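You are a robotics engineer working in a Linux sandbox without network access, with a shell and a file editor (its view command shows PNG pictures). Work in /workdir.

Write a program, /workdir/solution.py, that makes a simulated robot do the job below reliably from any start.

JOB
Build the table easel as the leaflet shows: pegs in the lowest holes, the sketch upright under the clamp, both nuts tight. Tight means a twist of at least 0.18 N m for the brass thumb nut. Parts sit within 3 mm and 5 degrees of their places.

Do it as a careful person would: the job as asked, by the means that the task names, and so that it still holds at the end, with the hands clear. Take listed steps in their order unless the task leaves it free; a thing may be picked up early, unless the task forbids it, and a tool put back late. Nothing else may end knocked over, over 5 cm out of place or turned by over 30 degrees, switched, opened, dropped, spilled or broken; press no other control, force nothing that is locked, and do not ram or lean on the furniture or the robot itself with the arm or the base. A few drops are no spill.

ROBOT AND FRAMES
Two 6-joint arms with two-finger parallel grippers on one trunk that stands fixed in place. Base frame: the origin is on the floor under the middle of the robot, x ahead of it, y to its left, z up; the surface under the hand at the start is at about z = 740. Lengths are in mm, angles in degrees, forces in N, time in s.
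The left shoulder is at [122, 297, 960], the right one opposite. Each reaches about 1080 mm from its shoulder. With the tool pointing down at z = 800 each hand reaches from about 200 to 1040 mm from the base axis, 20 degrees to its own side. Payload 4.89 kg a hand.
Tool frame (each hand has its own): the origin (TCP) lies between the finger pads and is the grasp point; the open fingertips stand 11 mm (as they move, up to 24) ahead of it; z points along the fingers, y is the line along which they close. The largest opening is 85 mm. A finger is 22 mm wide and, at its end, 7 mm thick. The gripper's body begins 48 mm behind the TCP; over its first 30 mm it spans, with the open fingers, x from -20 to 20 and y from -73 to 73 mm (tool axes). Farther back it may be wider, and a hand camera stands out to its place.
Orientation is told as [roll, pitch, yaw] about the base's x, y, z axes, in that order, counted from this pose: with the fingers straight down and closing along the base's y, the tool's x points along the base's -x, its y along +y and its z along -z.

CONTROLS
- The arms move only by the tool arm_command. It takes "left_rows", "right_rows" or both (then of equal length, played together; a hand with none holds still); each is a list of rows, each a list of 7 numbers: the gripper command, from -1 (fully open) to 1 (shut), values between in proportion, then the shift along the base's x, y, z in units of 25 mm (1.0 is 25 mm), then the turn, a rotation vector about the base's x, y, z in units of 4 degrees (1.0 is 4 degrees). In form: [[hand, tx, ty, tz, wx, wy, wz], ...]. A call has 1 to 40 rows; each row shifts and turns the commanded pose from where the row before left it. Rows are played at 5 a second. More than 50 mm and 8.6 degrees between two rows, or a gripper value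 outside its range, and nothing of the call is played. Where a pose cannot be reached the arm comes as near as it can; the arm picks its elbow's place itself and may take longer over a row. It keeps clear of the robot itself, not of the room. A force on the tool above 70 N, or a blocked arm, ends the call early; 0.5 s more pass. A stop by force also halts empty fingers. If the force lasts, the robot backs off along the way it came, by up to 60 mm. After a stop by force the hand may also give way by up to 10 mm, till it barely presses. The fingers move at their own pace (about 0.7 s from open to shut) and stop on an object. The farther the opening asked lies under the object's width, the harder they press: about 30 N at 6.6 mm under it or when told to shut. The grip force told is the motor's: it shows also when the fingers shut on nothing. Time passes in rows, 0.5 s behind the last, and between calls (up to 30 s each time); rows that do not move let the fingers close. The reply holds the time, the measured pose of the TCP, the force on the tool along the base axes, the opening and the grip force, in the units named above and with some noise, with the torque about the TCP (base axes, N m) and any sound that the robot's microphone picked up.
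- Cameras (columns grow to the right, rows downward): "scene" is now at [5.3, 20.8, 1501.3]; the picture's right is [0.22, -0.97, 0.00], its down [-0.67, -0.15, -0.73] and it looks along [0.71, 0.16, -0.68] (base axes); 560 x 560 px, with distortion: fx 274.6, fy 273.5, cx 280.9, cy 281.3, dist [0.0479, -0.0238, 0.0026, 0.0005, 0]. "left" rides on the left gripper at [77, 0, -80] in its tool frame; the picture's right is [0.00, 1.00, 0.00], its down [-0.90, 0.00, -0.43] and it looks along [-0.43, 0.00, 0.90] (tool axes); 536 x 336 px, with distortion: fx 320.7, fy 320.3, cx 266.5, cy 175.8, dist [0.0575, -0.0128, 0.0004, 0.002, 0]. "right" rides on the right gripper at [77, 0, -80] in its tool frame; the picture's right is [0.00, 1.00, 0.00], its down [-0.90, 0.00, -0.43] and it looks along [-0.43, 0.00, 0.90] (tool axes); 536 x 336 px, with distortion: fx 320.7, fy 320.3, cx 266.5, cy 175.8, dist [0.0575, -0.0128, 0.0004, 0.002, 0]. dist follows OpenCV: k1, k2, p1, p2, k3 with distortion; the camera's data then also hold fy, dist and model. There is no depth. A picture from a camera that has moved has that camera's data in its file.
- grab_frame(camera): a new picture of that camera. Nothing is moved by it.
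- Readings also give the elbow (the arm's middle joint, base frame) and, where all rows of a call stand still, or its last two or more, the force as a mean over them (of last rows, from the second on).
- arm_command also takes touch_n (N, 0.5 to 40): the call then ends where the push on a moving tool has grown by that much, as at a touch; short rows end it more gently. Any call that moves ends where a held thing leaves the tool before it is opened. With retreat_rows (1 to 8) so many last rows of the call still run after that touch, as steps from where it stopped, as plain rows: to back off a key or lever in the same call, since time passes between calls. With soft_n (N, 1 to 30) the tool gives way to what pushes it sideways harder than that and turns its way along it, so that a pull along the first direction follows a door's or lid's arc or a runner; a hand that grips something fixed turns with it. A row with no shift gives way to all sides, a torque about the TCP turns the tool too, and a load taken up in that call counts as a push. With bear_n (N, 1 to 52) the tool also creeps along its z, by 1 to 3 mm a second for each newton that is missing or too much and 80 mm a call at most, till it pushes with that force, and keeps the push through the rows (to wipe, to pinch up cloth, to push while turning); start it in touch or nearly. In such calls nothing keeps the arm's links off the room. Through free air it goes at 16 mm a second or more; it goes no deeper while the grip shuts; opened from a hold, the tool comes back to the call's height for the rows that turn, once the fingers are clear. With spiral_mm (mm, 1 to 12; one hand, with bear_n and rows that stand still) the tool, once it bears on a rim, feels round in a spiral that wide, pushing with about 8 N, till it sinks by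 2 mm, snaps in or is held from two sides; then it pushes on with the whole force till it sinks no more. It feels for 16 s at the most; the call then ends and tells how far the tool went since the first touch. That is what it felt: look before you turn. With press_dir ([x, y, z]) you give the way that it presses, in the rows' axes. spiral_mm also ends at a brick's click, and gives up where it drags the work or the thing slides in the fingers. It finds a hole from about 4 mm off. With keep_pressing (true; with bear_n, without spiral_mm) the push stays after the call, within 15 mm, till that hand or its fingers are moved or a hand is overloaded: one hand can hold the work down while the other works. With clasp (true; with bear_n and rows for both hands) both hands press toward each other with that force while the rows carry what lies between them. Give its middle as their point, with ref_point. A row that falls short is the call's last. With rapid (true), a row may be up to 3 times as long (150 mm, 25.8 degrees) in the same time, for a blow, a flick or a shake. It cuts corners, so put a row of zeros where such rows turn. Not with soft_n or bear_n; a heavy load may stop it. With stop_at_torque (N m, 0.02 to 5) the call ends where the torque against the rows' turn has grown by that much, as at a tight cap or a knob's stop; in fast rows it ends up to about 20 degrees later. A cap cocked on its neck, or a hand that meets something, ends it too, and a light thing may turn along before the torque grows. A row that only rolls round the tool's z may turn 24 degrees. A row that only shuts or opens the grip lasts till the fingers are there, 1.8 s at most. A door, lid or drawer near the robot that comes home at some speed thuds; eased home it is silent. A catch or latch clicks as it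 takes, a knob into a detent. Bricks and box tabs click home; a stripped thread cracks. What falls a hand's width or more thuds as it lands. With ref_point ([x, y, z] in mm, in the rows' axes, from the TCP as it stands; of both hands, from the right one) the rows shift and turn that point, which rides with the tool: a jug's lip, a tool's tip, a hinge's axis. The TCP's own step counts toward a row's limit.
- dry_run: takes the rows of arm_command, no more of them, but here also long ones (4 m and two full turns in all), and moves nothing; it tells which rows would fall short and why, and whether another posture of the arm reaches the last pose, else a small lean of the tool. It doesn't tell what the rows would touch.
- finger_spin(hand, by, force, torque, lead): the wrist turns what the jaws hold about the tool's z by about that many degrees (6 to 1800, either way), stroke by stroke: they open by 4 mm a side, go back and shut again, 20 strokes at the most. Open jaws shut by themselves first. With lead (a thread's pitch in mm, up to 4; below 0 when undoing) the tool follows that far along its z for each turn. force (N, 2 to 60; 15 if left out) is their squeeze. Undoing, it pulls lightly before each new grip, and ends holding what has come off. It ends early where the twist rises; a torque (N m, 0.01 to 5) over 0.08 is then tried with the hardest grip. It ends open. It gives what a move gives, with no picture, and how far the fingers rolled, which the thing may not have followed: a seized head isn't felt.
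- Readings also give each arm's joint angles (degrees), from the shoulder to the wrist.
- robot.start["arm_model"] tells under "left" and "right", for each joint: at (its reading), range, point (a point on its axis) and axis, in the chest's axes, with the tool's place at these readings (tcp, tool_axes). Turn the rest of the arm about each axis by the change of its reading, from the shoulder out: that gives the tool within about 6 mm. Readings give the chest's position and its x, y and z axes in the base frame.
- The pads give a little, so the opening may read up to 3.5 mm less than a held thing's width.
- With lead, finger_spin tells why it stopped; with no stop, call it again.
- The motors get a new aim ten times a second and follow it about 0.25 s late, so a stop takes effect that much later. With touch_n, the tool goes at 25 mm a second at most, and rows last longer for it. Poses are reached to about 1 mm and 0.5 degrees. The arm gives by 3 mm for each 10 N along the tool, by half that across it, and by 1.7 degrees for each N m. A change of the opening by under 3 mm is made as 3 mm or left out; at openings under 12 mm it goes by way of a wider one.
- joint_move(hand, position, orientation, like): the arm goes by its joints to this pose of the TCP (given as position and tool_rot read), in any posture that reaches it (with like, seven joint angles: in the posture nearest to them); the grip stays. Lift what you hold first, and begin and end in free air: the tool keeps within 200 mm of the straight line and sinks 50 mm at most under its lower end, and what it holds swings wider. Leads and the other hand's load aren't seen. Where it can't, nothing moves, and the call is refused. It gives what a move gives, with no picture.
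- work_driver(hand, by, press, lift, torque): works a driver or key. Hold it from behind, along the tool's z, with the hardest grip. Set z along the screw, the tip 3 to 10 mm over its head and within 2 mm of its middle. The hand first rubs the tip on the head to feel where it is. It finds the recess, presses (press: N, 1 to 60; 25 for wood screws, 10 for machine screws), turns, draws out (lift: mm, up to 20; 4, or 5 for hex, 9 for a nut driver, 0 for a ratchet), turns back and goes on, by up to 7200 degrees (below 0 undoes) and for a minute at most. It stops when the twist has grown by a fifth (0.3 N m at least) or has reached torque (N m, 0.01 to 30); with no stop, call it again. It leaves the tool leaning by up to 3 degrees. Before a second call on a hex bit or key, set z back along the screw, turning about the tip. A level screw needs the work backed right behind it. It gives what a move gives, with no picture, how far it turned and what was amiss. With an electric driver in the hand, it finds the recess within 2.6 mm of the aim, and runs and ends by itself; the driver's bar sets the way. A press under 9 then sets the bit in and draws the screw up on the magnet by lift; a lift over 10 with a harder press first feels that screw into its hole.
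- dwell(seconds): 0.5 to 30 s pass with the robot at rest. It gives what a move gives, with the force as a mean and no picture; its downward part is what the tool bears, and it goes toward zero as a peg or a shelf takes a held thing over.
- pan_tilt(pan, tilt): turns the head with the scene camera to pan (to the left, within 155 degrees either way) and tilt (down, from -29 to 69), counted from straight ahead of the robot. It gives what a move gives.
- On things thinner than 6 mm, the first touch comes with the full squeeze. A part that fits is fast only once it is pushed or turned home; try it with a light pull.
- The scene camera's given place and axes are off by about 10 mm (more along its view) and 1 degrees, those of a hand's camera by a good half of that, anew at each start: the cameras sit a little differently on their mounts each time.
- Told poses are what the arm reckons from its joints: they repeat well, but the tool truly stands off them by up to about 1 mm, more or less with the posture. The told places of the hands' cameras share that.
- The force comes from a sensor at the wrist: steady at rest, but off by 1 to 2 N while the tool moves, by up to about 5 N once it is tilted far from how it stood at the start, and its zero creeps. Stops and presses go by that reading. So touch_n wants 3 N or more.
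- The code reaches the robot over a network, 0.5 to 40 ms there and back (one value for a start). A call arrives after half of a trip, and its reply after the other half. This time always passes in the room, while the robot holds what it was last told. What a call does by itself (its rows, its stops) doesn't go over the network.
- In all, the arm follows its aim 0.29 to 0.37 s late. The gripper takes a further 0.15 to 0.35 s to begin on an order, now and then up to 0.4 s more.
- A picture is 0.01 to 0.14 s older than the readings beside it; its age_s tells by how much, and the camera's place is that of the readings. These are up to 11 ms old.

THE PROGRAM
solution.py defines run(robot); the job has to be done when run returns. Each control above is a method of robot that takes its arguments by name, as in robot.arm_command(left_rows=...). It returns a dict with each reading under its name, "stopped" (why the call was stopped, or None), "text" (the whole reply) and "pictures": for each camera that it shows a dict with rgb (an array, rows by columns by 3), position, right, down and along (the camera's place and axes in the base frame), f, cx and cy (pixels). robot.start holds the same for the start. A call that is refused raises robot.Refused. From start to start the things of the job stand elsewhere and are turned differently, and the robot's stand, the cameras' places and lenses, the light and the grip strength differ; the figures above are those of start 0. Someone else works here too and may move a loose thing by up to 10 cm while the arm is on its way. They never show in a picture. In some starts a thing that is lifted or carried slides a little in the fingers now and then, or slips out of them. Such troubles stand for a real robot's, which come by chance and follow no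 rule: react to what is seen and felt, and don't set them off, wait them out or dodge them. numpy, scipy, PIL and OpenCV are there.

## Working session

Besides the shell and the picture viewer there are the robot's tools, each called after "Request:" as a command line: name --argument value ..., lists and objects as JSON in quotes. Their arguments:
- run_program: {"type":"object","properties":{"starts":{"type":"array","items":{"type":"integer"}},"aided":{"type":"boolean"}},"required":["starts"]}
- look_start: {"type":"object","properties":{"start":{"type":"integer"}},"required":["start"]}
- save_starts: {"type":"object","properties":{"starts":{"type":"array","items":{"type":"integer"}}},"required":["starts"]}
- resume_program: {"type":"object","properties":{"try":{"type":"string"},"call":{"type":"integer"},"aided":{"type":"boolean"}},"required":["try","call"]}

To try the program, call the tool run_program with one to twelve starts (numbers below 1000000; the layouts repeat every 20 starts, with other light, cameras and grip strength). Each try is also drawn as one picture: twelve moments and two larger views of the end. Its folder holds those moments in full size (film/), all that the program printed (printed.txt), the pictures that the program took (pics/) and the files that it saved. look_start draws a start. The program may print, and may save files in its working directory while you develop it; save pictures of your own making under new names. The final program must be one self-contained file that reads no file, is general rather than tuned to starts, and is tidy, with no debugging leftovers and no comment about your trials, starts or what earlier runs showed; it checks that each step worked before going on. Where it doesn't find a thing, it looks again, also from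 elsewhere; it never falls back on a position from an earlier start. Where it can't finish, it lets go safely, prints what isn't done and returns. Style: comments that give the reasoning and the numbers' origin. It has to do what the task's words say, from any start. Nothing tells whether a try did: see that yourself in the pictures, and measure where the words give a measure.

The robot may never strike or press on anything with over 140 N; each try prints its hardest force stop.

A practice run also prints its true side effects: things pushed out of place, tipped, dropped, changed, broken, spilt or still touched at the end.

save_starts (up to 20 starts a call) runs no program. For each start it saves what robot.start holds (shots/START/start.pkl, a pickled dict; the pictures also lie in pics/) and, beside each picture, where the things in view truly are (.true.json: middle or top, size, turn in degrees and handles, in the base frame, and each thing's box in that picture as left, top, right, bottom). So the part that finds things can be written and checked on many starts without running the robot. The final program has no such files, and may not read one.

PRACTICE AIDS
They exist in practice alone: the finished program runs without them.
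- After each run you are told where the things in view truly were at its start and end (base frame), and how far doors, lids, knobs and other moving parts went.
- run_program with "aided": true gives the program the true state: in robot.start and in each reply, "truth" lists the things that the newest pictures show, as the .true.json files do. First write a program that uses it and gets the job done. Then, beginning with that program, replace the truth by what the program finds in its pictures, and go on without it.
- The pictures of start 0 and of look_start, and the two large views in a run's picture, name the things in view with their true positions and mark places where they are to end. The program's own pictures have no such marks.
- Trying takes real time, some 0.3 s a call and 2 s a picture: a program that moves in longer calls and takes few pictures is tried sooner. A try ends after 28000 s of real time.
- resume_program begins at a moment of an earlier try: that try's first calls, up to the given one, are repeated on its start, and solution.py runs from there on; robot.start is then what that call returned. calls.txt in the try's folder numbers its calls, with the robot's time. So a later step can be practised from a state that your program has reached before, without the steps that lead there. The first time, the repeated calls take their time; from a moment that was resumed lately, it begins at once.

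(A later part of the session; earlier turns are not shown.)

```bash
cd /workdir; for f in runs/0{28,3[0-4]}_*/log.txt; do awk -v f=$f '/ take /{k=$3} /in hand/{h=$NF; t=$1} /loose/{l=$0; sub(/^ *[0-9.]* *loose/,"",l); if(k=="upright") print substr(f,6,12),$1,k,"tight",h,l}' $f; done | cut -c1-120
```

```text
028_start49/ 139.6 upright tight 0.88  139.6   in hand [-0.06 -0.08  0.11 -0.    0.02  0.17] 0.87 loose [ 0.31  0.94 -0.
028_start49/ 141.1 upright tight 0.85  141.1   in hand [ 0.12 -0.06  0.02 -0.    0.    0.16] 0.83 loose [ 0.12 -0.31  1.
028_start49/ 168.2 upright tight 0.80  168.2   in hand [ 0.07 -0.06 -0.04  0.   -0.01  0.1 ] 0.75 loose [-0.39 -5.57  5.
028_start49/ 169.7 upright tight 0.76  169.7   in hand [ 0.1  -0.07 -0.07  0.   -0.01  0.1 ] 0.75 loose [ 0.13 -1.57  0.
028_start50/ 179.6 upright tight 0.82  179.6   in hand [ 0.22  0.04 -0.02  0.    0.   -0.12] 0.76 loose [-0.12 -5.49  5.
028_start50/ 181.2 upright tight 0.73  181.2   in hand [ 0.23  0.05 -0.05  0.   -0.   -0.11] 0.74 loose [ 0.17 -0.2   0.
028_start50/ 208.0 upright tight 0.96  208.0   in hand [ 0.45  0.    0.38 -0.    0.    0.11] 0.96 loose [-0.08  0.84  0.
028_start50/ 229.2 upright tight 0.80  229.2   in hand [ 0.45  0.   -0.14  0.   -0.02 -0.03] 0.73 loose [ 0.16 -0.67 -0.
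028_start50/ 230.9 upright tight 0.78  230.9   in hand [ 0.44  0.03 -0.16  0.   -0.02 -0.03] 0.70 loose [ 0.17 -0.93  0.
028_start51/ 72.5 upright tight 0.79   72.5   in hand [ 0.22 -0.02 -0.11  0.   -0.01 -0.15] 0.76 loose [ 0.14 -0.54  0.1
028_start51/ 171.7 upright tight 0.85  171.7   in hand [ 0.31  0.02 -0.1   0.   -0.02 -0.  ] 0.78 loose [-0.15 -1.14  1.
028_start51/ 173.2 upright tight 0.84  173.2   in hand [ 0.26  0.04 -0.05  0.   -0.01  0.02] 0.81 loose [-0.39 -2.3   1.
028_start51/ 203.4 upright tight 0.86  203.4   in hand [ 0.16 -0.05 -0.11 -0.   -0.02 -0.04] 0.79 loose [ 0.16 -0.16  1.
028_start51/ 204.9 upright tight 0.82  204.9   in hand [-0.07 -0.06  0.01 -0.    0.   -0.05] 0.78 loose [ 0.01 -0.64  0.
028_start55/ 114.9 upright tight 0.88  114.9   in hand [ 0.38 -0.16  0.03 -0.    0.01  0.17] 0.85 loose [-0.25 -1.    0.
028_start55/ 116.6 upright tight 0.79  116.6   in hand [ 0.35 -0.15 -0.1  -0.   -0.02  0.14] 0.78 loose [-0.55 -3.56  2.
028_start55/ 145.7 upright tight 0.88  145.7   in hand [-0.14 -0.02  0.11  0.    0.03 -0.09] 0.91 loose [ 0.37  1.   -0.
028_start55/ 147.3 upright tight 0.79  147.3   in hand [-0.03  0.01  0.05  0.    0.   -0.07] 0.81 loose [ 0.13 -0.32  1.
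028_start56/ 183.8 upright tight 0.81  183.8   in hand [ 0.05 -0.14 -0.06 -0.   -0.01  0.13] 0.65 loose [-0.21 -0.03 -0.
028_start56/ 185.4 upright tight 0.79  185.4   in hand [ 0.04 -0.02  0.05  0.    0.01  0.01] 0.75 loose [ 0.18 -0.42  0.
028_start56/ 217.3 upright tight 0.81  217.3   in hand [-0.5  -0.07 -0.   -0.    0.    0.11] 0.62 loose [-0.14 -3.16  3.
028_start56/ 219.0 upright tight 0.79  219.0   in hand [ 0.02 -0.    0.   -0.   -0.    0.01] 0.76 loose [-0.03  0.64  0.
028_start56/ 240.9 upright tight 0.86  240.9   in hand [ 1.5   0.17  0.02  0.    0.   -0.11] 0.42 loose [-6.2   0.04  0.
028_start56/ 306.2 upright tight 0.78  306.2   in hand [-0.32 -0.09 -0.06 -0.   -0.01  0.04] 0.78 loose [-0.27 -1.52  0.
028_start56/ 307.7 upright tight 0.78  307.7   in hand [-0.36 -0.1  -0.02 -0.   -0.    0.01] 0.75 loose [-0.62  1.79 -3.
028_start57/ 66.3 upright tight 0.87   66.3   in hand [-0.25 -0.01  0.16  0.    0.03  0.05] 0.85 loose [-0.19 -1.23  1.9
028_start57/ 155.3 upright tight 0.74  155.3   in hand [ 0.22  0.88  0.04  0.    0.   -0.26] 0.64 loose [ 0.05 -1.6   2.
028_start57/ 156.9 upright tight 0.74  156.9   in hand [ 0.2   0.9   0.02  0.    0.   -0.25] 0.70 loose [ 0.52  1.69 -0.
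028_start57/ 204.4 upright tight 0.80  204.4   in hand [ 0.03  1.07 -0.    0.   -0.   -0.33] 0.77 loose [ 0.12  0.79 -0.
028_start57/ 206.0 upright tight 0.84  206.0   in hand [ 0.13  1.09 -0.11  0.   -0.02 -0.31] 0.76 loose [ 0.18  1.09 -0.
028_start58/ 166.0 upright tight 0.86  166.0   in hand [ 0.13 -0.09  0.02 -0.    0.    0.11] 0.81 loose [ 0.44  0.58 -0.
028_start58/ 167.5 upright tight 0.86  167.5   in hand [ 0.36 -0.07 -0.06 -0.   -0.02  0.1 ] 0.84 loose [ 0.29 -0.7   1.
028_start58/ 198.4 upright tight 0.88  198.4   in hand [ 0.4  -0.11 -0.03 -0.   -0.    0.12] 0.88 loose [ 0.37 -0.02 -0.
028_start58/ 199.9 upright tight 0.82  199.9   in hand [ 0.45 -0.11 -0.09 -0.   -0.02  0.11] 0.80 loose [ 0.28 -1.09  1.
028_start61/ 183.0 upright tight 0.78  183.0   in hand [ 0.1  -0.07 -0.03 -0.   -0.01  0.08] 0.73 loose [-0.14 -2.43  1.
028_start61/ 184.6 upright tight 0.81  184.6   in hand [ 0.04 -0.07 -0.03 -0.   -0.01  0.07] 0.76 loose [-0.21 -5.72  6.
028_start61/ 217.8 upright tight 0.89  217.8   in hand [ 0.32 -0.03  0.03  0.    0.01  0.05] 0.91 loose [ 0.49  0.59 -0.
028_start61/ 219.4 upright tight 0.82  219.4   in hand [ 0.36 -0.03 -0.06 -0.   -0.02  0.06] 0.78 loose [-0.02 -1.76  1.
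028_start64/ 108.5 upright tight 0.92  108.5   in hand [-0.16 -0.06 -0.03 -0.   -0.01 -0.  ] 0.95 loose [-0.43  1.11 -1.
028_start64/ 215.0 upright tight 0.95  215.0   in hand [-0.38 -0.04  0.07 -0.    0.01  0.12] 0.94 loose [-0.44 -1.    0.
028_start64/ 216.6 upright tight 0.84  216.6   in hand [-0.16 -0.03 -0.02 -0.   -0.01  0.12] 0.79 loose [-0.2  -0.15  0.
028_start64/ 258.0 upright tight 0.70  258.0   in hand [ 0.2   0.07 -0.08 -0.   -0.01 -0.02] 0.70 loose [-0.12  0.04 -0.
028_start64/ 259.6 upright tight 0.67  259.6   in hand [-0.03  0.05 -0.1   0.   -0.01 -0.03] 0.69 loose [-0.22  0.03  0.
034_start65/ 237.0 upright tight 0.78  [-0.04 -0.03  0.48] 0.84 0.84
034_start65/ 238.7 upright tight 0.71  [ 0.02 -0.45  1.23] 0.71 0.71
034_start65/ 273.2 upright tight 0.75  [0.68 0.46 0.26] 0.85 0.83
034_start65/ 274.9 upright tight 0.69  [ 0.37 -1.    1.42] 0.72 0.72
034_start66/ 257.3 upright tight 0.69  [-0.6  -2.78  2.25] 0.72 0.71
034_start66/ 259.1 upright tight 0.72  [ 0.05 -0.83  1.26] 0.73 0.73
034_start66/ 292.7 upright tight 0.74  [-0.46 -1.6   1.41] 0.79 0.78
034_start66/ 294.6 upright tight 0.67  [-0.07  0.1  -0.49] 0.75 0.75
034_start67/ 134.3 upright tight 0.74  [-0.05  0.14 -0.44] 0.78 0.78
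034_start67/ 165.0 upright tight 0.66  [0.15 0.44 8.99] 0.69 0.68
034_start67/ 166.7 upright tight 0.72  [-0.14 -1.79  1.93] 0.74 0.73
034_start68/ 139.2 upright tight 0.69  [ 0.21 -0.51  0.86] 0.92 0.92
034_start68/ 140.9 upright tight 0.80  [-0.1  -0.51  0.55] 0.78 0.78
034_start68/ 242.9 upright tight 0.77  [-0.08 -1.52  0.9 ] 0.77 0.76
034_start69/ 136.4 upright tight 0.73  [-0.3  -1.51  1.53] 0.82 0.81
034_start69/ 138.0 upright tight 0.79  [-0.34 -1.65  1.5 ] 0.82 0.81
034_start69/ 169.2 upright tight 0.61  [-0.38 -1.26  2.97] 0.80 0.80
034_start69/ 170.8 upright tight 0.50  [ 0.77 -1.96 10.2 ] 0.77 0.76
034_start69/ 227.1 upright tight 0.52  [ -1.35   2.62 -10.97] 0.77 0.71
034_start69/ 315.2 upright tight 0.50  [-0.07 -5.36  5.68] 0.78 0.76
034_start69/ 317.1 upright tight 0.55  [1.34 1.73 8.31] 0.75 0.70
034_start69/ 348.2 upright tight 0.45  [ -0.93   0.52 -14.88] 0.77 0.76
034_start69/ 438.8 upright tight 0.56  [-0.41 -1.69  3.53] 0.76 0.75
034_start69/ 440.6 upright tight 0.46  [ 0.77 -1.72 10.4 ] 0.77 0.76
034_start70/ 387.2 upright tight 0.55  [-0.18 -1.93  0.57] 0.64 0.63
034_start70/ 388.9 upright tight 0.61  [-0.12 -2.03  0.76] 0.62 0.61
034_start70/ 438.3 upright tight 0.74  [ 0.2  -0.02  0.07] 0.74 0.74
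034_start70/ 440.2 upright tight 0.70  [ 0.03 -1.14  1.33] 0.72 0.71
```

```bash
cd /workdir/dev; cat offline.py | head -40; python3 - <<'E'
import re
from ed import sub
sub('p7_sight.py','''def share(traces):
    """The share of the edge points that have a step within a pixel."""
    return sum(t.worth[np.abs(t.miss) < 1].sum() for t in traces) / (sum(t.worth.sum() for t in traces) + 3)''','''def share(traces, within=1.0):
    """The share of the edge points that have a step within so many pixels."""
    return sum(t.worth[np.abs(t.miss) < within].sum() for t in traces) / (sum(t.worth.sum() for t in traces) + 3)''')
sub('p7_sight.py','def fit(views, things, pivot, sigma, screens=(), reaches=(8, 4, 2.5)):','def fit(views, things, pivot, sigma, screens=(), reaches=(8, 4, 2.5), within=1.0):')
sub('p7_sight.py','    return move(x), share(traces)\n','    return move(x), share(traces, within)\n')
E
cat > t_inhand.py <<'E'
# collects the in-hand looks of earlier runs, and prints three nested fits for each
from vw import *
import sys,os,multiprocessing as mp
def looks(run):
    out=[];prev=None;cur=None
    for p in sorted(glob.glob(run+'/v*.pkl')):
        d=pickle.load(open(p,'rb')); h=[i for i,t in enumerate(d['things']) if t[3] is not None]
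        if h and prev is not None and not any(t[3] is not None for t in prev['things']) and len(prev['things'])==len(d['things']):
            cur=(prev['things'][h[0]][1],d['things'][h[0]][3],d['side'])
        if not h: cur=None
        if cur and d['side']==cur[2]: out.append((p,d['time'],d['things'][h[0]][0],cur[0],cur[1]))
        prev=d
    return out
def one(a):
    p,tm,kind,source,gripped=a
    W,arm,view=load(None,p); thing=arm.load; screens=W.solids([thing])
    up=(gripped@inv(source))[:3,2]
    pads=arm.pose@shift(0,0,12)@ry(np.degrees(np.arctan2(up[0],up[2]))); G=arm.pose@gripped
    def trial(sigma,x=0,z=0,tilt=0):
        pose=pads@shift(x,0,z)@ry(tilt)@inv(pads)@G
        move,e=fit([view],[Thing(kind,pose)],pads,sigma,screens,(12,6,3,2.5),2.0)
        pose=move@pose
        t=Trace(view,thing.shape,inv(view.pose)@pose,screens).search(2.5); t.miss=t.match(np.zeros(len(t.uv)),1)[0]
        return e,share([t]),untwist(inv(pads)@pose@inv(G)@pads)[[0,2,4]]
    tight=trial((1.5,.3,.25,.1,.08,.2))
    st=[(x,0) for x in (-12,-6,6,12)]+[(0,z) for z in (-18,-12,-6,0,6)]
    tr=[trial((3,.3,3,.2,.1,.2),x,z) for x,z in st]
    fu=[trial((3,.3,3,.2,3.7,.2),0,z,t) for z in (-12,-6,0) for t in (0,-8,8)]
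    return p,tm,kind,arm.width,tight,tr,fu
if __name__=='__main__':
    L=[l for r in sorted(glob.glob('/workdir/runs/028_*')+glob.glob('/workdir/runs/034_*')) for l in looks(r)]
    print(len(L)); pickle.dump(L,open('/tmp/looks.pkl','wb'))
    with mp.Pool(2) as P: R=P.map(one,L,4)
    pickle.dump(R,open('/tmp/inhand.pkl','wb'))
E
OMP_NUM_THREADS=1 OPENBLAS_NUM_THREADS=1 timeout 570 python3 t_inhand.py
```

```text
import pickle,glob,sys,os
class FakeRobot:
    class Refused(Exception): pass
    def __init__(s,n=0): s.start=pickle.load(open(f'/workdir/shots/{n}/start.pkl','rb'))
def load(*extra):
    g={}
    src=''.join(open(p).read() for p in sorted(glob.glob('/workdir/dev/p[0-9]*_*.py')))
    for e in extra: src+='\n\n'+open('/workdir/dev/'+e).read()
    open('/tmp/all_%d.py'%os.getpid(),'w').write(src)
    exec(compile(src,'/tmp/all_%d.py'%os.getpid(),'exec'),g); return g
def views(g,s,W):
    out=[]
    for d in pickle.load(open(glob.glob(f'/workdir/runs/01[45]_start{s}/survey.pkl')[0],'rb')):
        a=W.arms[d['side']=='right']; a.pose,a.width=d['tool'],d['width']
        out.append(g['View'](dict(rgb=d['rgb'],f=d['f'][0],fy=d['f'][1],cx=d['c'][0],cy=d['c'][1],dist=d['dist']),a))
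    return out
560
```

```bash
cd /workdir/dev; cat > t_inhand2.py <<'E'
import pickle,numpy as np,collections
np.set_printoptions(precision=1,suppress=True)
R=pickle.load(open('/tmp/inhand.pkl','rb'))
by=collections.defaultdict(list)
for p,tm,kind,w,t,tr,fu in R:
    lk=lambda r:r[0]-0.005*np.hypot(*r[2][:2])-0.02*max(r[2][1],0)
    a=max(tr,key=lk); b=max(fu,key=lk)
    by[kind].append(t[0])
    if max(lk(a),lk(b))-t[0]>0.06 and kind not in('washer','nut'): print(p[14:25].replace('start',''),'%6.1f %-7s w%4.1f'%(tm,kind,w),'tight %.2f/%.2f'%t[:2],'| tr %.2f/%.2f'%a[:2],a[2],'| full %.2f/%.2f'%b[:2],b[2])
for k,v in by.items(): print(k,len(v),np.percentile(v,[5,10,25,50,75])*100)
E
python3 t_inhand2.py
```

```text
028_49  141.1 upright w22.0 tight 0.79/0.78 | tr 0.79/0.78 [ 0.1 -0.1  0. ] | full 0.92/0.69 [-0.4 -4.6  7.8]
028_49  208.1 peg     w13.6 tight 0.73/0.61 | tr 0.73/0.68 [-0.3  0.1  0. ] | full 0.86/0.60 [ 1.4 -0.2  4. ]
028_49  283.4 peg     w13.6 tight 0.68/0.66 | tr 0.72/0.68 [-0.1  0.   0. ] | full 0.80/0.62 [1.4 0.  3.7]
028_49  379.9 peg     w14.0 tight 0.16/0.21 | tr 0.79/0.72 [-4.1  3.9  0. ] | full 0.90/0.81 [-2.1  3.3  9.8]
028_49  379.9 peg     w14.0 tight 0.22/0.19 | tr 0.77/0.71 [-3.4  3.8  0. ] | full 0.82/0.76 [-2.   3.4  9.5]
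028_49  379.9 peg     w14.0 tight 0.22/0.19 | tr 0.84/0.74 [-4.1  4.   0. ] | full 0.85/0.73 [-2.   3.4  9.9]
028_49  379.9 peg     w14.0 tight 0.22/0.19 | tr 0.84/0.71 [-4.1  4.1  0. ] | full 0.88/0.79 [-2.   3.4  9.7]
028_50  229.2 upright w22.0 tight 0.75/0.62 | tr 0.77/0.70 [ 0.1 -1.2  0. ] | full 0.87/0.76 [ 0.2 -4.  11.1]
028_50  230.9 upright w22.0 tight 0.75/0.58 | tr 0.77/0.66 [ 0.  -1.2  0. ] | full 0.88/0.71 [ 0.1 -5.   9.6]
028_50  267.3 peg     w13.7 tight 0.70/0.67 | tr 0.79/0.71 [-0.2 -1.7 -0. ] | full 0.85/0.80 [-1.7 -1.2 -3.4]
028_50  279.1 peg     w13.7 tight 0.60/0.58 | tr 0.69/0.62 [ 0.5 -2.1 -0. ] | full 0.75/0.65 [-1.8 -1.1 -3.6]
028_50  293.7 peg     w13.7 tight 0.07/0.00 | tr 0.62/0.44 [12.1  0.2 -0. ] | full 0.31/0.23 [-0.4 -0.9 -8. ]
028_50  324.4 peg     w14.1 tight 0.74/0.67 | tr 0.79/0.67 [-0.9  0.1 -0. ] | full 0.81/0.67 [ 0.3 -0.5  1. ]
028_51  318.9 peg     w13.6 tight 0.57/0.50 | tr 0.81/0.67 [-5.6  2.5  0. ] | full 0.71/0.64 [ 0.3 -0.1 -6.9]
028_52   83.7 base    w37.9 tight 0.48/0.37 | tr 0.80/0.62 [1.9 1.5 0. ] | full 0.94/0.94 [ 0.9 -0.1  2.6]
028_52   85.0 base    w37.9 tight 0.32/0.28 | tr 0.62/0.56 [4.8 4.3 0. ] | full 0.94/0.94 [1.5 0.1 7.1]
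028_52   92.4 base    w37.9 tight 0.48/0.41 | tr 0.57/0.48 [ 2.2  1.1 -0. ] | full 0.92/0.85 [ 0.7 -7.1  7.2]
028_52  183.2 base    w37.9 tight 0.31/0.24 | tr 0.57/0.50 [ 4.6 -1.5 -0. ] | full 0.94/0.94 [ 0.5 -6.5  8.5]
028_52  184.8 base    w37.9 tight 0.15/0.14 | tr 0.16/0.16 [-1.4 -1.4 -0. ] | full 0.93/0.81 [ 0.8 -6.2 22.8]
028_52  192.5 base    w37.9 tight 0.16/0.15 | tr 0.22/0.08 [11.9  0.3  0. ] | full 0.30/0.23 [-6.2 -6.3 24. ]
028_53   74.9 cup     w46.6 tight 0.35/0.28 | tr 0.91/0.67 [ -0.1 -18.   -0. ] | full 0.47/0.31 [  0.1 -11.4   3.8]
028_53   77.1 cup     w46.6 tight 0.17/0.06 | tr 0.83/0.65 [ -0.1 -18.    0. ] | full 0.62/0.47 [  1.3 -19.    4.1]
028_53   81.4 cup     w46.6 tight 0.34/0.26 | tr 0.81/0.65 [  0.4 -18.9   0. ] | full 0.63/0.48 [ -1.4 -12.9  -3.2]
028_53   83.5 cup     w46.6 tight 0.39/0.27 | tr 0.75/0.65 [  0.3 -18.7   0. ] | full 0.72/0.61 [  0.3 -17.2  -1.4]
028_53   86.2 cup     w46.6 tight 0.34/0.30 | tr 0.81/0.62 [ -0.8 -16.3  -0. ] | full 0.60/0.47 [  1.8 -18.    4.7]
028_53   88.5 cup     w46.6 tight 0.38/0.24 | tr 0.72/0.61 [  0.5 -18.9   0. ] | full 0.78/0.54 [  0.3 -18.   -0.4]
028_53   91.1 cup     w46.6 tight 0.34/0.28 | tr 0.81/0.68 [  0.2 -18.3   0. ] | full 0.64/0.49 [ -0.8 -14.4  -2.2]
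028_53   93.3 cup     w46.6 tight 0.31/0.25 | tr 0.77/0.59 [  0.2 -18.1   0. ] | full 0.74/0.61 [ -0.1 -16.8  -0.8]
028_55  187.5 peg     w13.6 tight 0.71/0.66 | tr 0.76/0.71 [ 0.3 -1.5 -0. ] | full 0.83/0.74 [ 1.8 -2.1  1.9]
028_56  217.3 upright w22.0 tight 0.78/0.50 | tr 0.78/0.67 [-0.4 -1.1  0. ] | full 0.87/0.73 [ 0.2 -1.3 10.2]
028_56  219.0 upright w22.0 tight 0.75/0.57 | tr 0.89/0.64 [-0.8  2.4 -0. ] | full 0.81/0.67 [-0.3 -1.2  2.9]
028_56  233.8 upright w22.0 tight 0.28/0.18 | tr 0.88/0.80 [-6.6 -1.1 -0. ] | full 0.53/0.43 [-3.9 -2.2  5.5]
028_56  240.9 upright w22.0 tight 0.20/0.19 | tr 0.82/0.65 [-7.   1.6  0. ] | full 0.88/0.80 [-6.3 -2.7  3.3]
028_56  367.7 peg     w13.6 tight 0.69/0.62 | tr 0.79/0.57 [ 5.  -2.6  0. ] | full 0.77/0.62 [-0.1 -0.2 -0.4]
028_56  468.4 ledge   w50.4 tight 0.29/0.19 | tr 0.36/0.25 [-4.2  1.2  0. ] | full 0.39/0.28 [ 0.3 -5.2  4.2]
028_56  571.1 canvas  w16.0 tight 0.42/0.42 | tr 0.79/0.79 [-0. -7.  0.] | full 0.78/0.70 [ 0.1 -2.4 -4. ]
028_56  653.6 rail    w24.0 tight 0.80/0.65 | tr 0.92/0.74 [ 0.4 -2.4 -0. ] | full 0.92/0.70 [ 0.4 -0.7 -3.7]
028_57   90.9 base    w38.0 tight 0.75/0.57 | tr 0.95/0.95 [-0.1 -2.4 -0. ] | full 0.95/0.95 [-0.1 -2.3 -0. ]
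028_57  155.3 upright w22.0 tight 0.65/0.49 | tr 0.65/0.51 [ 0.2 -0.   0. ] | full 0.94/0.73 [-1.1 -6.7  6.2]
028_57  156.9 upright w22.0 tight 0.78/0.62 | tr 0.79/0.59 [0.2 0.2 0. ] | full 0.89/0.65 [ 0.2 -0.6  1.7]
028_57  352.2 ledge   w 8.8 tight 0.36/0.30 | tr 0.56/0.38 [  1.4 -26.7  -0. ] | full 0.48/0.41 [  1.6 -11.5  -1.5]
028_57  367.4 ledge   w85.2 tight 0.25/0.13 | tr 0.35/0.28 [-1.4 -6.5  0. ] | full 0.34/0.28 [-1.4 -7.1  1. ]
028_57 1091.8 cup     w46.0 tight 0.46/0.37 | tr 0.92/0.48 [-5.9 10.8  0. ] | full 0.96/0.91 [-3.   1.2  7.3]
028_57 1095.0 cup     w46.0 tight 0.24/0.17 | tr 0.80/0.53 [-5.6 10.8  0. ] | full 0.96/0.95 [-3.   1.2  7.4]
028_58  233.7 peg     w13.6 tight 0.81/0.74 | tr 0.86/0.74 [-0.4  0.2  0. ] | full 0.88/0.81 [0.2 0.1 1.1]
028_58  261.3 peg     w13.6 tight 0.71/0.50 | tr 0.83/0.71 [-0.8  0.4 -0. ] | full 0.75/0.80 [0.  0.1 1.1]
028_58  289.1 peg     w13.9 tight 0.70/0.64 | tr 0.80/0.70 [ 0. -1. -0.] | full 0.80/0.68 [-0.7 -0.7 -3.2]
028_58  316.1 peg     w13.9 tight 0.60/0.48 | tr 0.75/0.62 [ 0.9 -1.3  0. ] | full 0.69/0.52 [-0.1 -0.9  1. ]
028_60   84.2 base    w38.1 tight 0.29/0.25 | tr 0.67/0.59 [-2.8 -8.   0. ] | full 0.94/0.94 [-0.9 -0.2 -7.9]
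028_60   85.7 base    w38.1 tight 0.14/0.13 | tr 0.32/0.25 [ -0.4 -18.9  -0. ] | full 0.78/0.76 [ -0.8  -0.2 -19.2]
028_60   93.5 base    w38.1 tight 0.20/0.14 | tr 0.44/0.30 [ -0.5 -19.6  -0. ] | full 0.86/0.84 [ -2.   -0.7 -19.1]
028_60  181.7 base    w38.1 tight 0.52/0.44 | tr 0.81/0.72 [-1.3 -2.9 -0. ] | full 0.94/0.94 [-0.4 -0.3 -2.9]
028_60  190.3 base    w38.1 tight 0.51/0.44 | tr 0.81/0.74 [-0.7 -2.8 -0. ] | full 0.94/0.92 [ 0.2 -0.2 -2.9]
028_60  283.5 base    w38.1 tight 0.51/0.43 | tr 0.79/0.71 [-1.4 -2.3 -0. ] | full 0.94/0.92 [-0.4  0.5 -3.2]
028_60  294.1 base    w38.1 tight 0.51/0.46 | tr 0.78/0.70 [-1.4 -2.4 -0. ] | full 0.94/0.90 [-0.5  0.5 -3.2]
028_60  387.1 base    w38.1 tight 0.50/0.42 | tr 0.81/0.70 [-0.9 -2.9  0. ] | full 0.94/0.94 [-0.  -0.2 -2.9]
028_61  184.6 upright w21.9 tight 0.77/0.69 | tr 0.77/0.64 [-0.1 -0.4  0. ] | full 0.95/0.82 [-0.  -4.7  8.9]
028_61  219.4 upright w21.9 tight 0.78/0.71 | tr 0.95/0.59 [0.5 0.5 0. ] | full 0.82/0.74 [ 0.2 -0.8  1.1]
028_61  280.1 peg     w13.9 tight 0.54/0.46 | tr 0.62/0.56 [ 5.1 -2.6  0. ] | full 0.71/0.50 [-0.5 -0.3  5. ]
028_61  304.7 peg     w 0.0 tight 0.32/0.19 | tr 0.45/0.35 [ 1.   1.1 -0. ] | full 0.42/0.23 [1.1 0.9 6.3]
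028_61  328.4 peg     w50.0 tight 0.01/0.01 | tr 0.12/0.07 [ 6.5  0.7 -0. ] | full 0.06/0.04 [  0.9 -10.4  -7.5]
028_61  331.4 peg     w84.8 tight 0.21/0.12 | tr 0.28/0.13 [ 0.9  0.1 -0. ] | full 0.28/0.20 [-0.8 -1.4 -6.9]
028_61  334.3 peg     w84.8 tight 0.29/0.15 | tr 0.41/0.23 [ 3.1 -3.7 -0. ] | full 0.49/0.30 [  4.1  -3.2 -14.3]
028_61  365.3 peg     w13.9 tight 0.74/0.71 | tr 0.76/0.71 [ 0.5 -0.2  0. ] | full 0.81/0.74 [ 1.7 -0.5  2.6]
028_61  438.3 peg     w 0.0 tight 0.29/0.06 | tr 0.32/0.13 [ 4.8 -1.1  0. ] | full 0.40/0.20 [-1.5 -1.2  9.6]
028_61  470.0 peg     w50.0 tight 0.23/0.22 | tr 0.38/0.25 [  1.3 -11.8  -0. ] | full 0.35/0.22 [ -0.1 -13.1  -9.6]
028_61  472.8 peg     w85.2 tight 0.23/0.16 | tr 0.32/0.21 [ 1. -0.  0.] | full 0.34/0.23 [-1.8 -0.1 10.4]
028_64  290.4 peg     w14.0 tight 0.82/0.80 | tr 0.89/0.80 [-0.6  0.2  0. ] | full 0.89/0.86 [-0.2  0.1  1.1]
028_64  313.2 peg     w13.5 tight 0.00/0.00 | tr 0.75/0.75 [-2.   6.1  0. ] | full 0.29/0.21 [ 0.4  1.3 -0. ]
028_64  316.0 peg     w13.5 tight 0.07/0.00 | tr 0.50/0.38 [-0.2  5.4 -0. ] | full 0.31/0.23 [ 0.3  1.  -0. ]
028_64  383.8 peg     w14.0 tight 0.00/0.00 | tr 0.87/0.61 [-3.1  6.9  0. ] | full 0.14/0.14 [ -0.1 -12.    0.5]
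028_64  386.7 peg     w14.0 tight 0.00/0.00 | tr 0.70/0.70 [0. 7. 0.] | full 0.12/0.12 [ -0.1 -12.4   8. ]
028_64  389.6 peg     w14.0 tight 0.00/0.00 | tr 0.70/0.70 [0. 7. 0.] | full 0.12/0.12 [-0.  -6.3  8. ]
028_64  389.6 peg     w14.0 tight 0.00/0.00 | tr 0.87/0.70 [-2.9  7.   0. ] | full 0.22/0.22 [0.1 1.  8.1]
034_65   70.5 upright w42.1 tight 0.13/0.08 | tr 0.19/0.10 [-7.1 -1.1  0. ] | full 0.20/0.10 [ 0.3 -1.1  7.3]
034_65   74.5 upright w85.3 tight 0.06/0.04 | tr 0.25/0.13 [-14.5  -3.7  -0. ] | full 0.11/0.09 [-0.8  0.8  9.2]
034_65   79.3 upright w85.3 tight 0.18/0.12 | tr 0.35/0.28 [ 7.6 -2.3 -0. ] | full 0.26/0.16 [ -2.3  -2.  -11.7]
034_65   82.2 upright w85.3 tight 0.34/0.24 | tr 0.51/0.33 [ -1.  -15.8  -0. ] | full 0.43/0.34 [ 0.2 -6.   0.5]
034_65   84.1 upright w50.0 tight 0.25/0.19 | tr 0.31/0.26 [ 1.5 -3.   0. ] | full 0.34/0.20 [ 1.2 -4.5 12.6]
034_65  311.2 peg     w50.0 tight 0.27/0.17 | tr 0.33/0.17 [-0.3 -5.2  0. ] | full 0.38/0.23 [-2.2 -4.9 11.1]
034_65  314.2 peg     w85.3 tight 0.16/0.07 | tr 0.33/0.15 [ 0.3 -7.3 -0. ] | full 0.35/0.21 [ 0.9 -7.4 -1.3]
034_65  319.8 peg     w85.3 tight 0.18/0.12 | tr 0.29/0.15 [-4.8  0.8  0. ] | full 0.32/0.26 [  0.1 -11.5  -0.7]
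034_65  438.9 peg     w14.0 tight 0.69/0.57 | tr 0.76/0.74 [-1.3  1.1  0. ] | full 0.86/0.71 [-0.4  0.9  1.4]
034_65  452.7 peg     w14.0 tight 0.71/0.57 | tr 0.76/0.64 [-0.3  0.7  0. ] | full 0.81/0.74 [-0.1  0.8  1.7]
034_65  464.0 peg     w14.0 tight 0.47/0.40 | tr 0.67/0.53 [ 5.7 -1.5  0. ] | full 0.73/0.67 [-0.2  0.8  3.8]
034_66   96.1 cup     w85.2 tight 0.09/0.05 | tr 0.17/0.10 [-0.9 -5.4 -0. ] | full 0.18/0.12 [-0.1 -5.4 -2.9]
034_66   98.0 cup     w50.1 tight 0.13/0.11 | tr 0.30/0.13 [6.2 0.3 0. ] | full 0.32/0.21 [-3.8 -3.5 13.2]
034_66  103.8 cup     w85.2 tight 0.14/0.10 | tr 0.29/0.20 [-10.7  -2.1  -0. ] | full 0.41/0.28 [ -1.5 -10.8  -7.4]
034_66  108.3 cup     w85.2 tight 0.24/0.14 | tr 0.33/0.21 [ 7.4 -1.2 -0. ] | full 0.39/0.21 [ 1.1 -5.2 -3.2]
034_66  331.2 peg     w85.2 tight 0.18/0.09 | tr 0.32/0.18 [ 1.4 -1.7  0. ] | full 0.30/0.28 [  1.7  -0.4 -13.1]
034_66  333.3 peg     w50.4 tight 0.39/0.27 | tr 0.46/0.28 [ 3.8 -2.6 -0. ] | full 0.54/0.35 [ -0.6 -10.5   7.2]
034_66  336.2 peg     w85.2 tight 0.04/0.02 | tr 0.20/0.13 [  0.9 -16.6  -0. ] | full 0.22/0.13 [ -0.9 -12.9   8.7]
034_66  339.1 peg     w50.4 tight 0.16/0.09 | tr 0.28/0.18 [-2.3 -5.8  0. ] | full 0.33/0.16 [-3.6 -5.1 -3.9]
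034_66  492.6 peg     w13.5 tight 0.57/0.57 | tr 0.57/0.57 [ 0.3 -0.1  0. ] | full 0.64/0.57 [ 0.2 -0.   0.5]
034_66  552.4 peg     w13.5 tight 0.54/0.46 | tr 0.74/0.65 [-0.7  0.4 -0. ] | full 0.71/0.64 [ 0.5 -0.1  1.7]
034_66  587.7 ledge   w50.1 tight 0.24/0.17 | tr 0.43/0.32 [10.2 -4.7 -0. ] | full 0.31/0.19 [ 0.9 -6.4 -7.6]
034_66  595.4 ledge   w50.1 tight 0.18/0.07 | tr 0.28/0.12 [-3.2 -8.  -0. ] | full 0.25/0.19 [-1.9 -5.6 -8.4]
034_66  851.6 clamp   w51.3 tight 0.57/0.52 | tr 0.59/0.52 [-0.2 -0.2  0. ] | full 0.66/0.54 [-0.2 -1.7  1.5]
034_66  987.6 clamp   w51.3 tight 0.66/0.61 | tr 0.71/0.58 [-0.3 -0.7  0. ] | full 0.76/0.59 [-0.4 -1.9  1.2]
034_66 1265.3 clamp   w50.1 tight 0.78/0.46 | tr 0.90/0.88 [-0.  -2.4 -0. ] | full 0.90/0.85 [-0.  -2.4 -0. ]
034_66 1265.3 clamp   w50.1 tight 0.76/0.46 | tr 0.90/0.88 [-0.  -2.4 -0. ] | full 0.90/0.88 [-0.  -2.4 -0. ]
034_66 1271.6 clamp   w50.1 tight 0.81/0.41 | tr 0.94/0.93 [-0.1 -2.2 -0. ] | full 0.94/0.94 [-0.  -2.  -0.3]
034_67  134.3 upright w22.0 tight 0.81/0.72 | tr 0.94/0.66 [-0.   0.2  0. ] | full 0.90/0.78 [-0.1  0.1 -0.4]
034_67  165.0 upright w22.0 tight 0.84/0.67 | tr 0.94/0.70 [-0.1  1.  -0. ] | full 0.86/0.64 [-0.4 -0.1 -0.4]
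034_67  200.1 peg     w33.6 tight 0.15/0.11 | tr 0.41/0.28 [0.9 5.5 0. ] | full 0.35/0.22 [ 1.5  1.7 -7.7]
034_67  209.5 peg     w85.2 tight 0.26/0.22 | tr 0.45/0.27 [13.9  0.7 -0. ] | full 0.33/0.23 [ 1.1 -0.7 -9.3]
034_67  309.0 peg     w13.6 tight 0.66/0.61 | tr 0.80/0.73 [-3.5  1.1  0. ] | full 0.81/0.71 [-2.5  1.   2. ]
034_67  333.8 peg     w13.6 tight 0.00/0.00 | tr 0.85/0.70 [-4.2  1.1 -0. ] | full 0.82/0.82 [-0.6  0.4  7.7]
034_67  390.6 peg     w14.0 tight 0.43/0.43 | tr 0.67/0.47 [ 5.2 -1.8  0. ] | full 0.64/0.64 [0.6 0.3 2.3]
034_67  555.4 rail    w44.0 tight 0.02/0.01 | tr 0.15/0.12 [ -0.6 -16.8   0. ] | full 0.09/0.09 [  0.6  -3.1 -11.2]
034_67  559.6 rail    w85.2 tight 0.05/0.05 | tr 0.19/0.15 [  0.1 -18.7   0. ] | full 0.26/0.17 [ -0.2 -15.1   8.5]
034_67  561.8 rail    w50.0 tight 0.32/0.26 | tr 0.37/0.16 [ 1.8 -7.4  0. ] | full 0.43/0.30 [  2.   -6.2 -10.1]
034_67  564.7 rail    w85.2 tight 0.08/0.05 | tr 0.18/0.09 [ 0.3 -8.3  0. ] | full 0.14/0.08 [ 0.2 -0.1 -8.7]
034_68   73.8 base    w38.1 tight 0.33/0.32 | tr 0.94/0.85 [ 0.4 -5.9 -0. ] | full 0.94/0.89 [ 0.6 -5.5 -0.5]
034_68  180.4 upright w50.0 tight 0.07/0.07 | tr 0.30/0.15 [-9.3  2.4  0. ] | full 0.27/0.16 [ 2.1 -0.6  7.8]
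034_68  183.0 upright w84.8 tight 0.00/0.00 | tr 0.16/0.09 [-15.    3.7   0. ] | full 0.21/0.16 [-0.1  0.4  8.3]
034_68  242.9 upright w21.9 tight 0.82/0.77 | tr 0.95/0.62 [ 0.1 -0.7  0. ] | full 0.91/0.71 [-0.8 -3.3  0.5]
034_68  276.6 peg     w84.8 tight 0.21/0.16 | tr 0.39/0.28 [11.4  1.9  0. ] | full 0.34/0.24 [  1.3   1.  -10.3]
034_68  278.6 peg     w50.0 tight 0.49/0.28 | tr 0.63/0.50 [-10.5   0.2  -0. ] | full 0.59/0.40 [-2.6 -3.5  7.3]
034_68  281.5 peg     w84.8 tight 0.15/0.04 | tr 0.27/0.17 [12. -0.  0.] | full 0.24/0.11 [ 1.7  2.  -0.7]
034_68  284.6 peg     w50.0 tight 0.07/0.06 | tr 0.26/0.17 [ -1.7 -14.2  -0. ] | full 0.35/0.23 [ -0.3 -13.3  -9.6]
034_68  381.7 peg     w50.3 tight 0.13/0.08 | tr 0.30/0.21 [12.5 -1.6 -0. ] | full 0.24/0.13 [ -0.3 -12.3  -8.7]
034_68  384.6 peg     w85.2 tight 0.31/0.20 | tr 0.36/0.21 [-4.7 -1.3 -0. ] | full 0.45/0.26 [  0.9  -1.4 -10.9]
034_68  387.4 peg     w85.2 tight 0.25/0.15 | tr 0.41/0.30 [-14.5   1.    0. ] | full 0.32/0.20 [ -0.6 -15.  -10.5]
034_68  481.5 peg     w13.6 tight 0.60/0.60 | tr 0.74/0.58 [1.7 2.2 0. ] | full 0.72/0.61 [ 2.3 -2.2 10.4]
034_68  493.4 peg     w13.6 tight 0.63/0.44 | tr 0.79/0.60 [1.7 2.6 0. ] | full 0.79/0.74 [2.  1.8 2.3]
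034_68  504.4 peg     w13.6 tight 0.47/0.35 | tr 0.82/0.64 [ 2.1  4.4 -0. ] | full 0.82/0.47 [ 2.1 -2.2  9.5]
034_68  539.6 peg     w13.9 tight 0.82/0.78 | tr 0.82/0.80 [-0.3  0.5  0. ] | full 0.90/0.81 [1.  0.1 2.8]
034_68  552.2 peg     w13.9 tight 0.75/0.72 | tr 0.80/0.78 [-0.6  0.6 -0. ] | full 0.85/0.75 [-0.2  0.6  1. ]
034_68  563.3 peg     w13.9 tight 0.46/0.46 | tr 0.71/0.57 [ 5.2 -1.5  0. ] | full 0.83/0.78 [0.9 0.1 3.6]
034_68  727.6 rail    w50.3 tight 0.16/0.08 | tr 0.27/0.16 [-0.6 -3.5 -0. ] | full 0.25/0.15 [ 0.6 -1.   0.1]
034_68 1600.7 cup     w85.2 tight 0.12/0.07 | tr 0.22/0.13 [-3.6 -2.2  0. ] | full 0.25/0.16 [-0.4 -5.3 -6.2]
034_68 1603.7 cup     w50.0 tight 0.13/0.08 | tr 0.22/0.16 [-6.3 -0.7 -0. ] | full 0.24/0.12 [-0.4  0.7  9.6]
034_69  315.2 upright w22.0 tight 0.74/0.53 | tr 0.77/0.57 [0. 0. 0.] | full 0.93/0.80 [-0.  -5.2  5.7]
034_69  348.2 upright w22.0 tight 0.62/0.51 | tr 0.81/0.68 [ 0.9 -3.7 -0. ] | full 0.81/0.80 [ 0.8 -1.4 -1.7]
034_69  438.8 upright w22.0 tight 0.77/0.57 | tr 0.77/0.57 [-0.7  0.1  0. ] | full 0.93/0.66 [-0.8 -5.1  5.7]
034_70   92.8 cup     w84.6 tight 0.03/0.03 | tr 0.11/0.06 [-5.1 -0.7  0. ] | full 0.13/0.09 [  1.2   0.3 -10.9]
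034_70   94.6 cup     w49.9 tight 0.22/0.11 | tr 0.39/0.25 [  3.1 -13.4  -0. ] | full 0.42/0.23 [  1.3 -10.1  -2.6]
034_70  100.3 cup     w84.6 tight 0.10/0.08 | tr 0.34/0.20 [-12.3  -2.7  -0. ] | full 0.32/0.24 [ -2.9 -10.3 -10.1]
034_70  176.6 peg     w85.0 tight 0.15/0.09 | tr 0.36/0.16 [  1.9 -19.   -0. ] | full 0.33/0.27 [  0.2 -10.6   9.3]
034_70  181.5 peg     w85.0 tight 0.00/0.00 | tr 0.15/0.09 [ -0.1 -18.    0. ] | full 0.15/0.07 [ -1.9 -13.6   8.9]
034_70  470.5 peg     w13.7 tight 0.68/0.61 | tr 0.77/0.73 [ 0.3 -1.1 -0. ] | full 0.76/0.72 [ 0.9 -1.4  0.2]
034_70  498.8 peg     w13.7 tight 0.44/0.44 | tr 0.50/0.44 [-0.1 -0.9 -0. ] | full 0.62/0.62 [ 0.3 -1.   2.2]
034_70  535.2 peg     w13.7 tight 0.72/0.60 | tr 0.80/0.64 [0.5 0.3 0. ] | full 0.82/0.73 [0.9 1.1 1.3]
034_70  578.1 peg     w13.7 tight 0.61/0.54 | tr 0.71/0.59 [2.  3.8 0. ] | full 0.76/0.66 [2.3 2.8 2.7]
034_70  607.3 peg     w13.7 tight 0.00/0.00 | tr 0.23/0.23 [-10.5  -0.4  -0. ] | full 0.00/0.00 [ 0. -0. -8.]
034_70  607.3 peg     w13.7 tight 0.00/0.00 | tr 0.27/0.23 [-10.6  -0.8  -0. ] | full 0.00/0.00 [ 0. -0. -8.]
034_70  622.5 peg     w13.7 tight 0.03/0.00 | tr 0.24/0.12 [ 2.7 -6.9 -0. ] | full 0.24/0.20 [ 3.9 -7.3  6.6]
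034_70  778.2 peg     w13.7 tight 0.00/0.00 | tr 0.61/0.44 [7.5 3.1 0. ] | full 0.47/0.47 [ 4.5 -0.1 -9. ]
034_70  778.2 peg     w13.7 tight 0.00/0.00 | tr 0.61/0.44 [7.5 3.2 0. ] | full 0.47/0.47 [ 4.5 -0.1 -9. ]
034_70  792.4 peg     w14.0 tight 0.23/0.14 | tr 0.35/0.15 [6.8 2.9 0. ] | full 0.47/0.35 [  3.1 -13.4 -10.6]
034_70  917.0 peg     w14.0 tight 0.29/0.17 | tr 0.38/0.21 [ 1.8 -6.3 -0. ] | full 0.53/0.38 [ 2.9 -9.4 -7.5]
034_70  917.0 peg     w14.0 tight 0.29/0.12 | tr 0.47/0.26 [12.4 -2.2 -0. ] | full 0.49/0.33 [ 2.9 -9.4 -7.5]
034_70  966.1 peg     w84.6 tight 0.13/0.08 | tr 0.29/0.17 [-13.3   0.8   0. ] | full 0.18/0.12 [ 0.9 -0.7  7.4]
034_70  970.9 peg     w49.9 tight 0.09/0.07 | tr 0.29/0.18 [-11.7  -0.3  -0. ] | full 0.13/0.08 [ 1.9 -0.4  8. ]
034_70  973.6 peg     w84.6 tight 0.11/0.04 | tr 0.26/0.15 [-12.3  -1.8  -0. ] | full 0.12/0.05 [ 1.7 -0.5  7.3]
base 32 [15.8 21.3 44.3 81.8 94.9]
upright 91 [ 7.5 20.3 73.5 78.8 87.5]
peg 162 [ 0.   1.2 14.7 47.9 75.9]
cup 42 [ 6.3  8.6 12.9 28.9 83.9]
ledge 31 [ 6.6 11.7 16.9 27.4 92.9]
canvas 9 [53.  63.8 69.2 71.2 74.5]
clamp 36 [62.3 63.4 66.5 78.2 93.9]
rail 29 [ 4.4  7.2 16.5 82.5 90.3]
washer 61 [13.1 21.3 82.6 90.  93.5]
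nut 67 [ 0.3  3.  36.8 88.9 92.2]
```

```bash
cd /workdir; awk '$1>440 && $1<475' runs/034_start69/log.txt | cut -c1-150 | head -30; echo; awk '$1>840 && $1<905' runs/034_start66/log.txt | grep -v arrived | cut -c1-170 | head -64
```

```text
 440.6   in hand [ 0.03 -0.   -0.07  0.   -0.   -0.01] 0.46
 440.6   loose [ 0.77 -1.72 10.4 ] 0.77 0.76
 440.6   SLID
 440.6   mate [-0.36  0.39  0.38  0.03 -0.01  0.02] 0.88 top [-0. -0. -0.]
 445.3      [-0.1   0.4  38.69  0.1   0.01  0.38] [0. 0. 0.] [0. 0. 0.] 22.00
 446.0      [-0.16 -0.17 36.25  0.1   0.01  0.38] [ 0.08 -0.43  0.48] [0.13 0.03 0.  ] 22.00
 446.8      [ 0.18 -0.24 33.64  0.    0.01  0.38] [ 0.03 -0.57  2.23] [ 0.15  0.04 -0.04] 22.00
 447.6      [ 0.14 -0.39 33.5  -0.3  -0.05  0.37] [-0.49  1.86  7.9 ] [ 0.   -0.06  0.01] 22.00
 448.4      [ 0.27 -0.29 33.74 -0.7  -0.17  0.35] [ 0.34  1.17 11.98] [ 0.04 -0.03  0.02] 22.00
 449.2      [ 0.3  -0.42 33.69 -0.9  -0.17  0.35] [ 0.14  3.28 15.77] [-0.11 -0.01 -0.01] 22.00
 450.0      [ 0.4  -0.56 33.39 -2.   -0.17  0.35] [-1.    3.21 20.86] [-0.12 -0.12  0.04] 22.00
 450.7      [ 0.5  -0.6  33.4  -2.5  -0.67  0.38] [ 0.88  2.3  18.48] [-0.25  0.21 -0.03] 22.00
 451.5      [ 0.48  0.26 32.69 -3.7  -0.18  0.26] [-0.47  4.27 25.14] [-0.15  0.07  0.05] 22.00
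 452.3      [ 0.27  0.83 32.07 -4.1   0.03  0.19] [-0.72  4.74 24.04] [-0.14  0.    0.01] 22.00
 453.1      [ 0.25  1.08 31.98 -4.7  -0.19  0.16] [-0.33  3.22 21.37] [-0.15  0.07 -0.02] 22.00
 453.1   stuck 0 0 31.98
 458.0      [-0.72  0.44 35.53 -0.1   0.02  0.09] [0. 0. 0.] [0. 0. 0.] 22.00
 458.8      [ 0.29  0.26 32.94 -0.2  -0.02  0.18] [ 0.33 -0.2   0.64] [ 0.09  0.07 -0.05] 22.00
 459.6      [ 0.28  0.19 32.87 -0.4  -0.08  0.17] [-0.39  2.55  6.66] [-0.13 -0.06  0.04] 22.00
 460.3      [ 0.28  0.01 32.53 -1.3  -0.24  0.25] [1.2  1.6  9.57] [-0.1   0.14 -0.05] 22.00
 461.1      [ 0.25 -0.07 32.44 -1.9   0.25  0.12] [-0.75  2.2  14.03] [-0.1 -0.1 -0. ] 22.00
 461.9      [ 0.21 -0.16 32.15 -2.9  -0.04  0.08] [-0.64  3.46 19.7 ] [-0.2  -0.04 -0.03] 22.00
 462.7      [ 0.15  0.82 31.34 -3.7  -0.06 -0.02] [-0.3   4.2  22.51] [-0.4   0.02 -0.02] 22.00
 463.5      [ 0.02  0.8  31.06 -5.    0.09 -0.09] [-1.21  4.8  21.7 ] [-0.36 -0.19  0.05] 22.00
 464.2      [ 0.28  1.64 30.21 -5.4  -0.07  0.27] [-1.26  4.49 20.73] [-0.27 -0.03 -0.02] 22.00
 465.0      [ 0.33  2.67 29.45 -6.2  -0.07  0.27] [-0.2   3.66 19.26] [-0.27 -0.01  0.05] 22.00
 466.2      [ 0.51  1.58 11.42 -5.7  -0.56  0.4 ] [ 0.   -1.78  1.53] [ 0.07  0.07 -0.04] 22.00
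 467.4      [ 0.51  1.21  4.23 -6.2  -0.56  0.4 ] [-0.15 -2.52  5.02] [0.05 0.03 0.04] 22.00
 468.2      [ 0.1  -0.43  0.95 -6.5  -0.5   0.41] [-0.5  -3.9   6.58] [0.03 0.01 0.  ] 22.00
 471.9   result [-0.71  0.01 -2.23 -0.02  0.11  0.02] 0.12 [np.float64(0.12), np.float64(0.08), np.float64(0.02)]

 841.8      [-0.7   0.16 12.59 -0.01  0.06  0.2 ] [0. 0. 0.] [0. 0. 0.] 51.30
 842.9      [-0.6   0.19  8.93  0.09  0.07  0.21] [ 0.11 -0.95  4.4 ] [0.03 0.06 0.01] 51.30
 843.8      [-0.5   0.46  8.49  0.29  0.07  0.21] [ 0.02 -1.47  8.17] [0.07 0.06 0.02] 51.30
 843.8   stuck -0.95 1.65 8.49
 848.8      [-0.4   0.03 11.98  0.29  0.07  0.21] [0. 0. 0.] [0. 0. 0.] 51.30
 849.9      [-0.    0.09  9.17  0.59  0.07  0.21] [0.21 0.01 4.18] [ 0.01  0.02 -0.01] 51.30
 850.7      [0.19 0.13 8.89 0.79 0.07 0.21] [0.11 0.28 8.1 ] [ 0.05  0.02 -0.01] 51.30
 850.7   stuck 0.95 -1.65 8.89
 851.6 TROUBLE the clamp sticks 9 mm short of its place 
 858.4   in hand [-0.17  0.29 -0.08  0.   -0.   -0.06] 0.57
 858.4   loose [-0.23 -0.92  0.74] 0.60 0.59
 865.5    # left ['stopped in row 31 (left hand): TOUCH'] [0.1 0.  0.1] 51.30
 865.5   set down [0.44 0.68 3.07] [0.  0.2 1.4] stopped in row 31 (left hand): the force on the tool changed by as much as was asked; the commanded pose now lies on the 
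 902.2   found easel 0.86 [614.93  -0.63 738.39]
 902.2   found leaflet 0.56 [954.   349.66 738.11] -85
 902.2   found block 0.91 [ 663.7  -330.77  738.11] 90
 902.2   seat nut 0.88 0.95238096
 902.2   seat nut 0.88 0.95238096
 902.2   seat washer 0.95 0.7765002
 902.2   seat washer 0.98 0.77614564
 902.2   seat peg 0.35 0.092957646
 902.2   seat peg 0.34 0.06957328
 902.2   found rail 0.81 [878.78 313.7  738.11] 90
```

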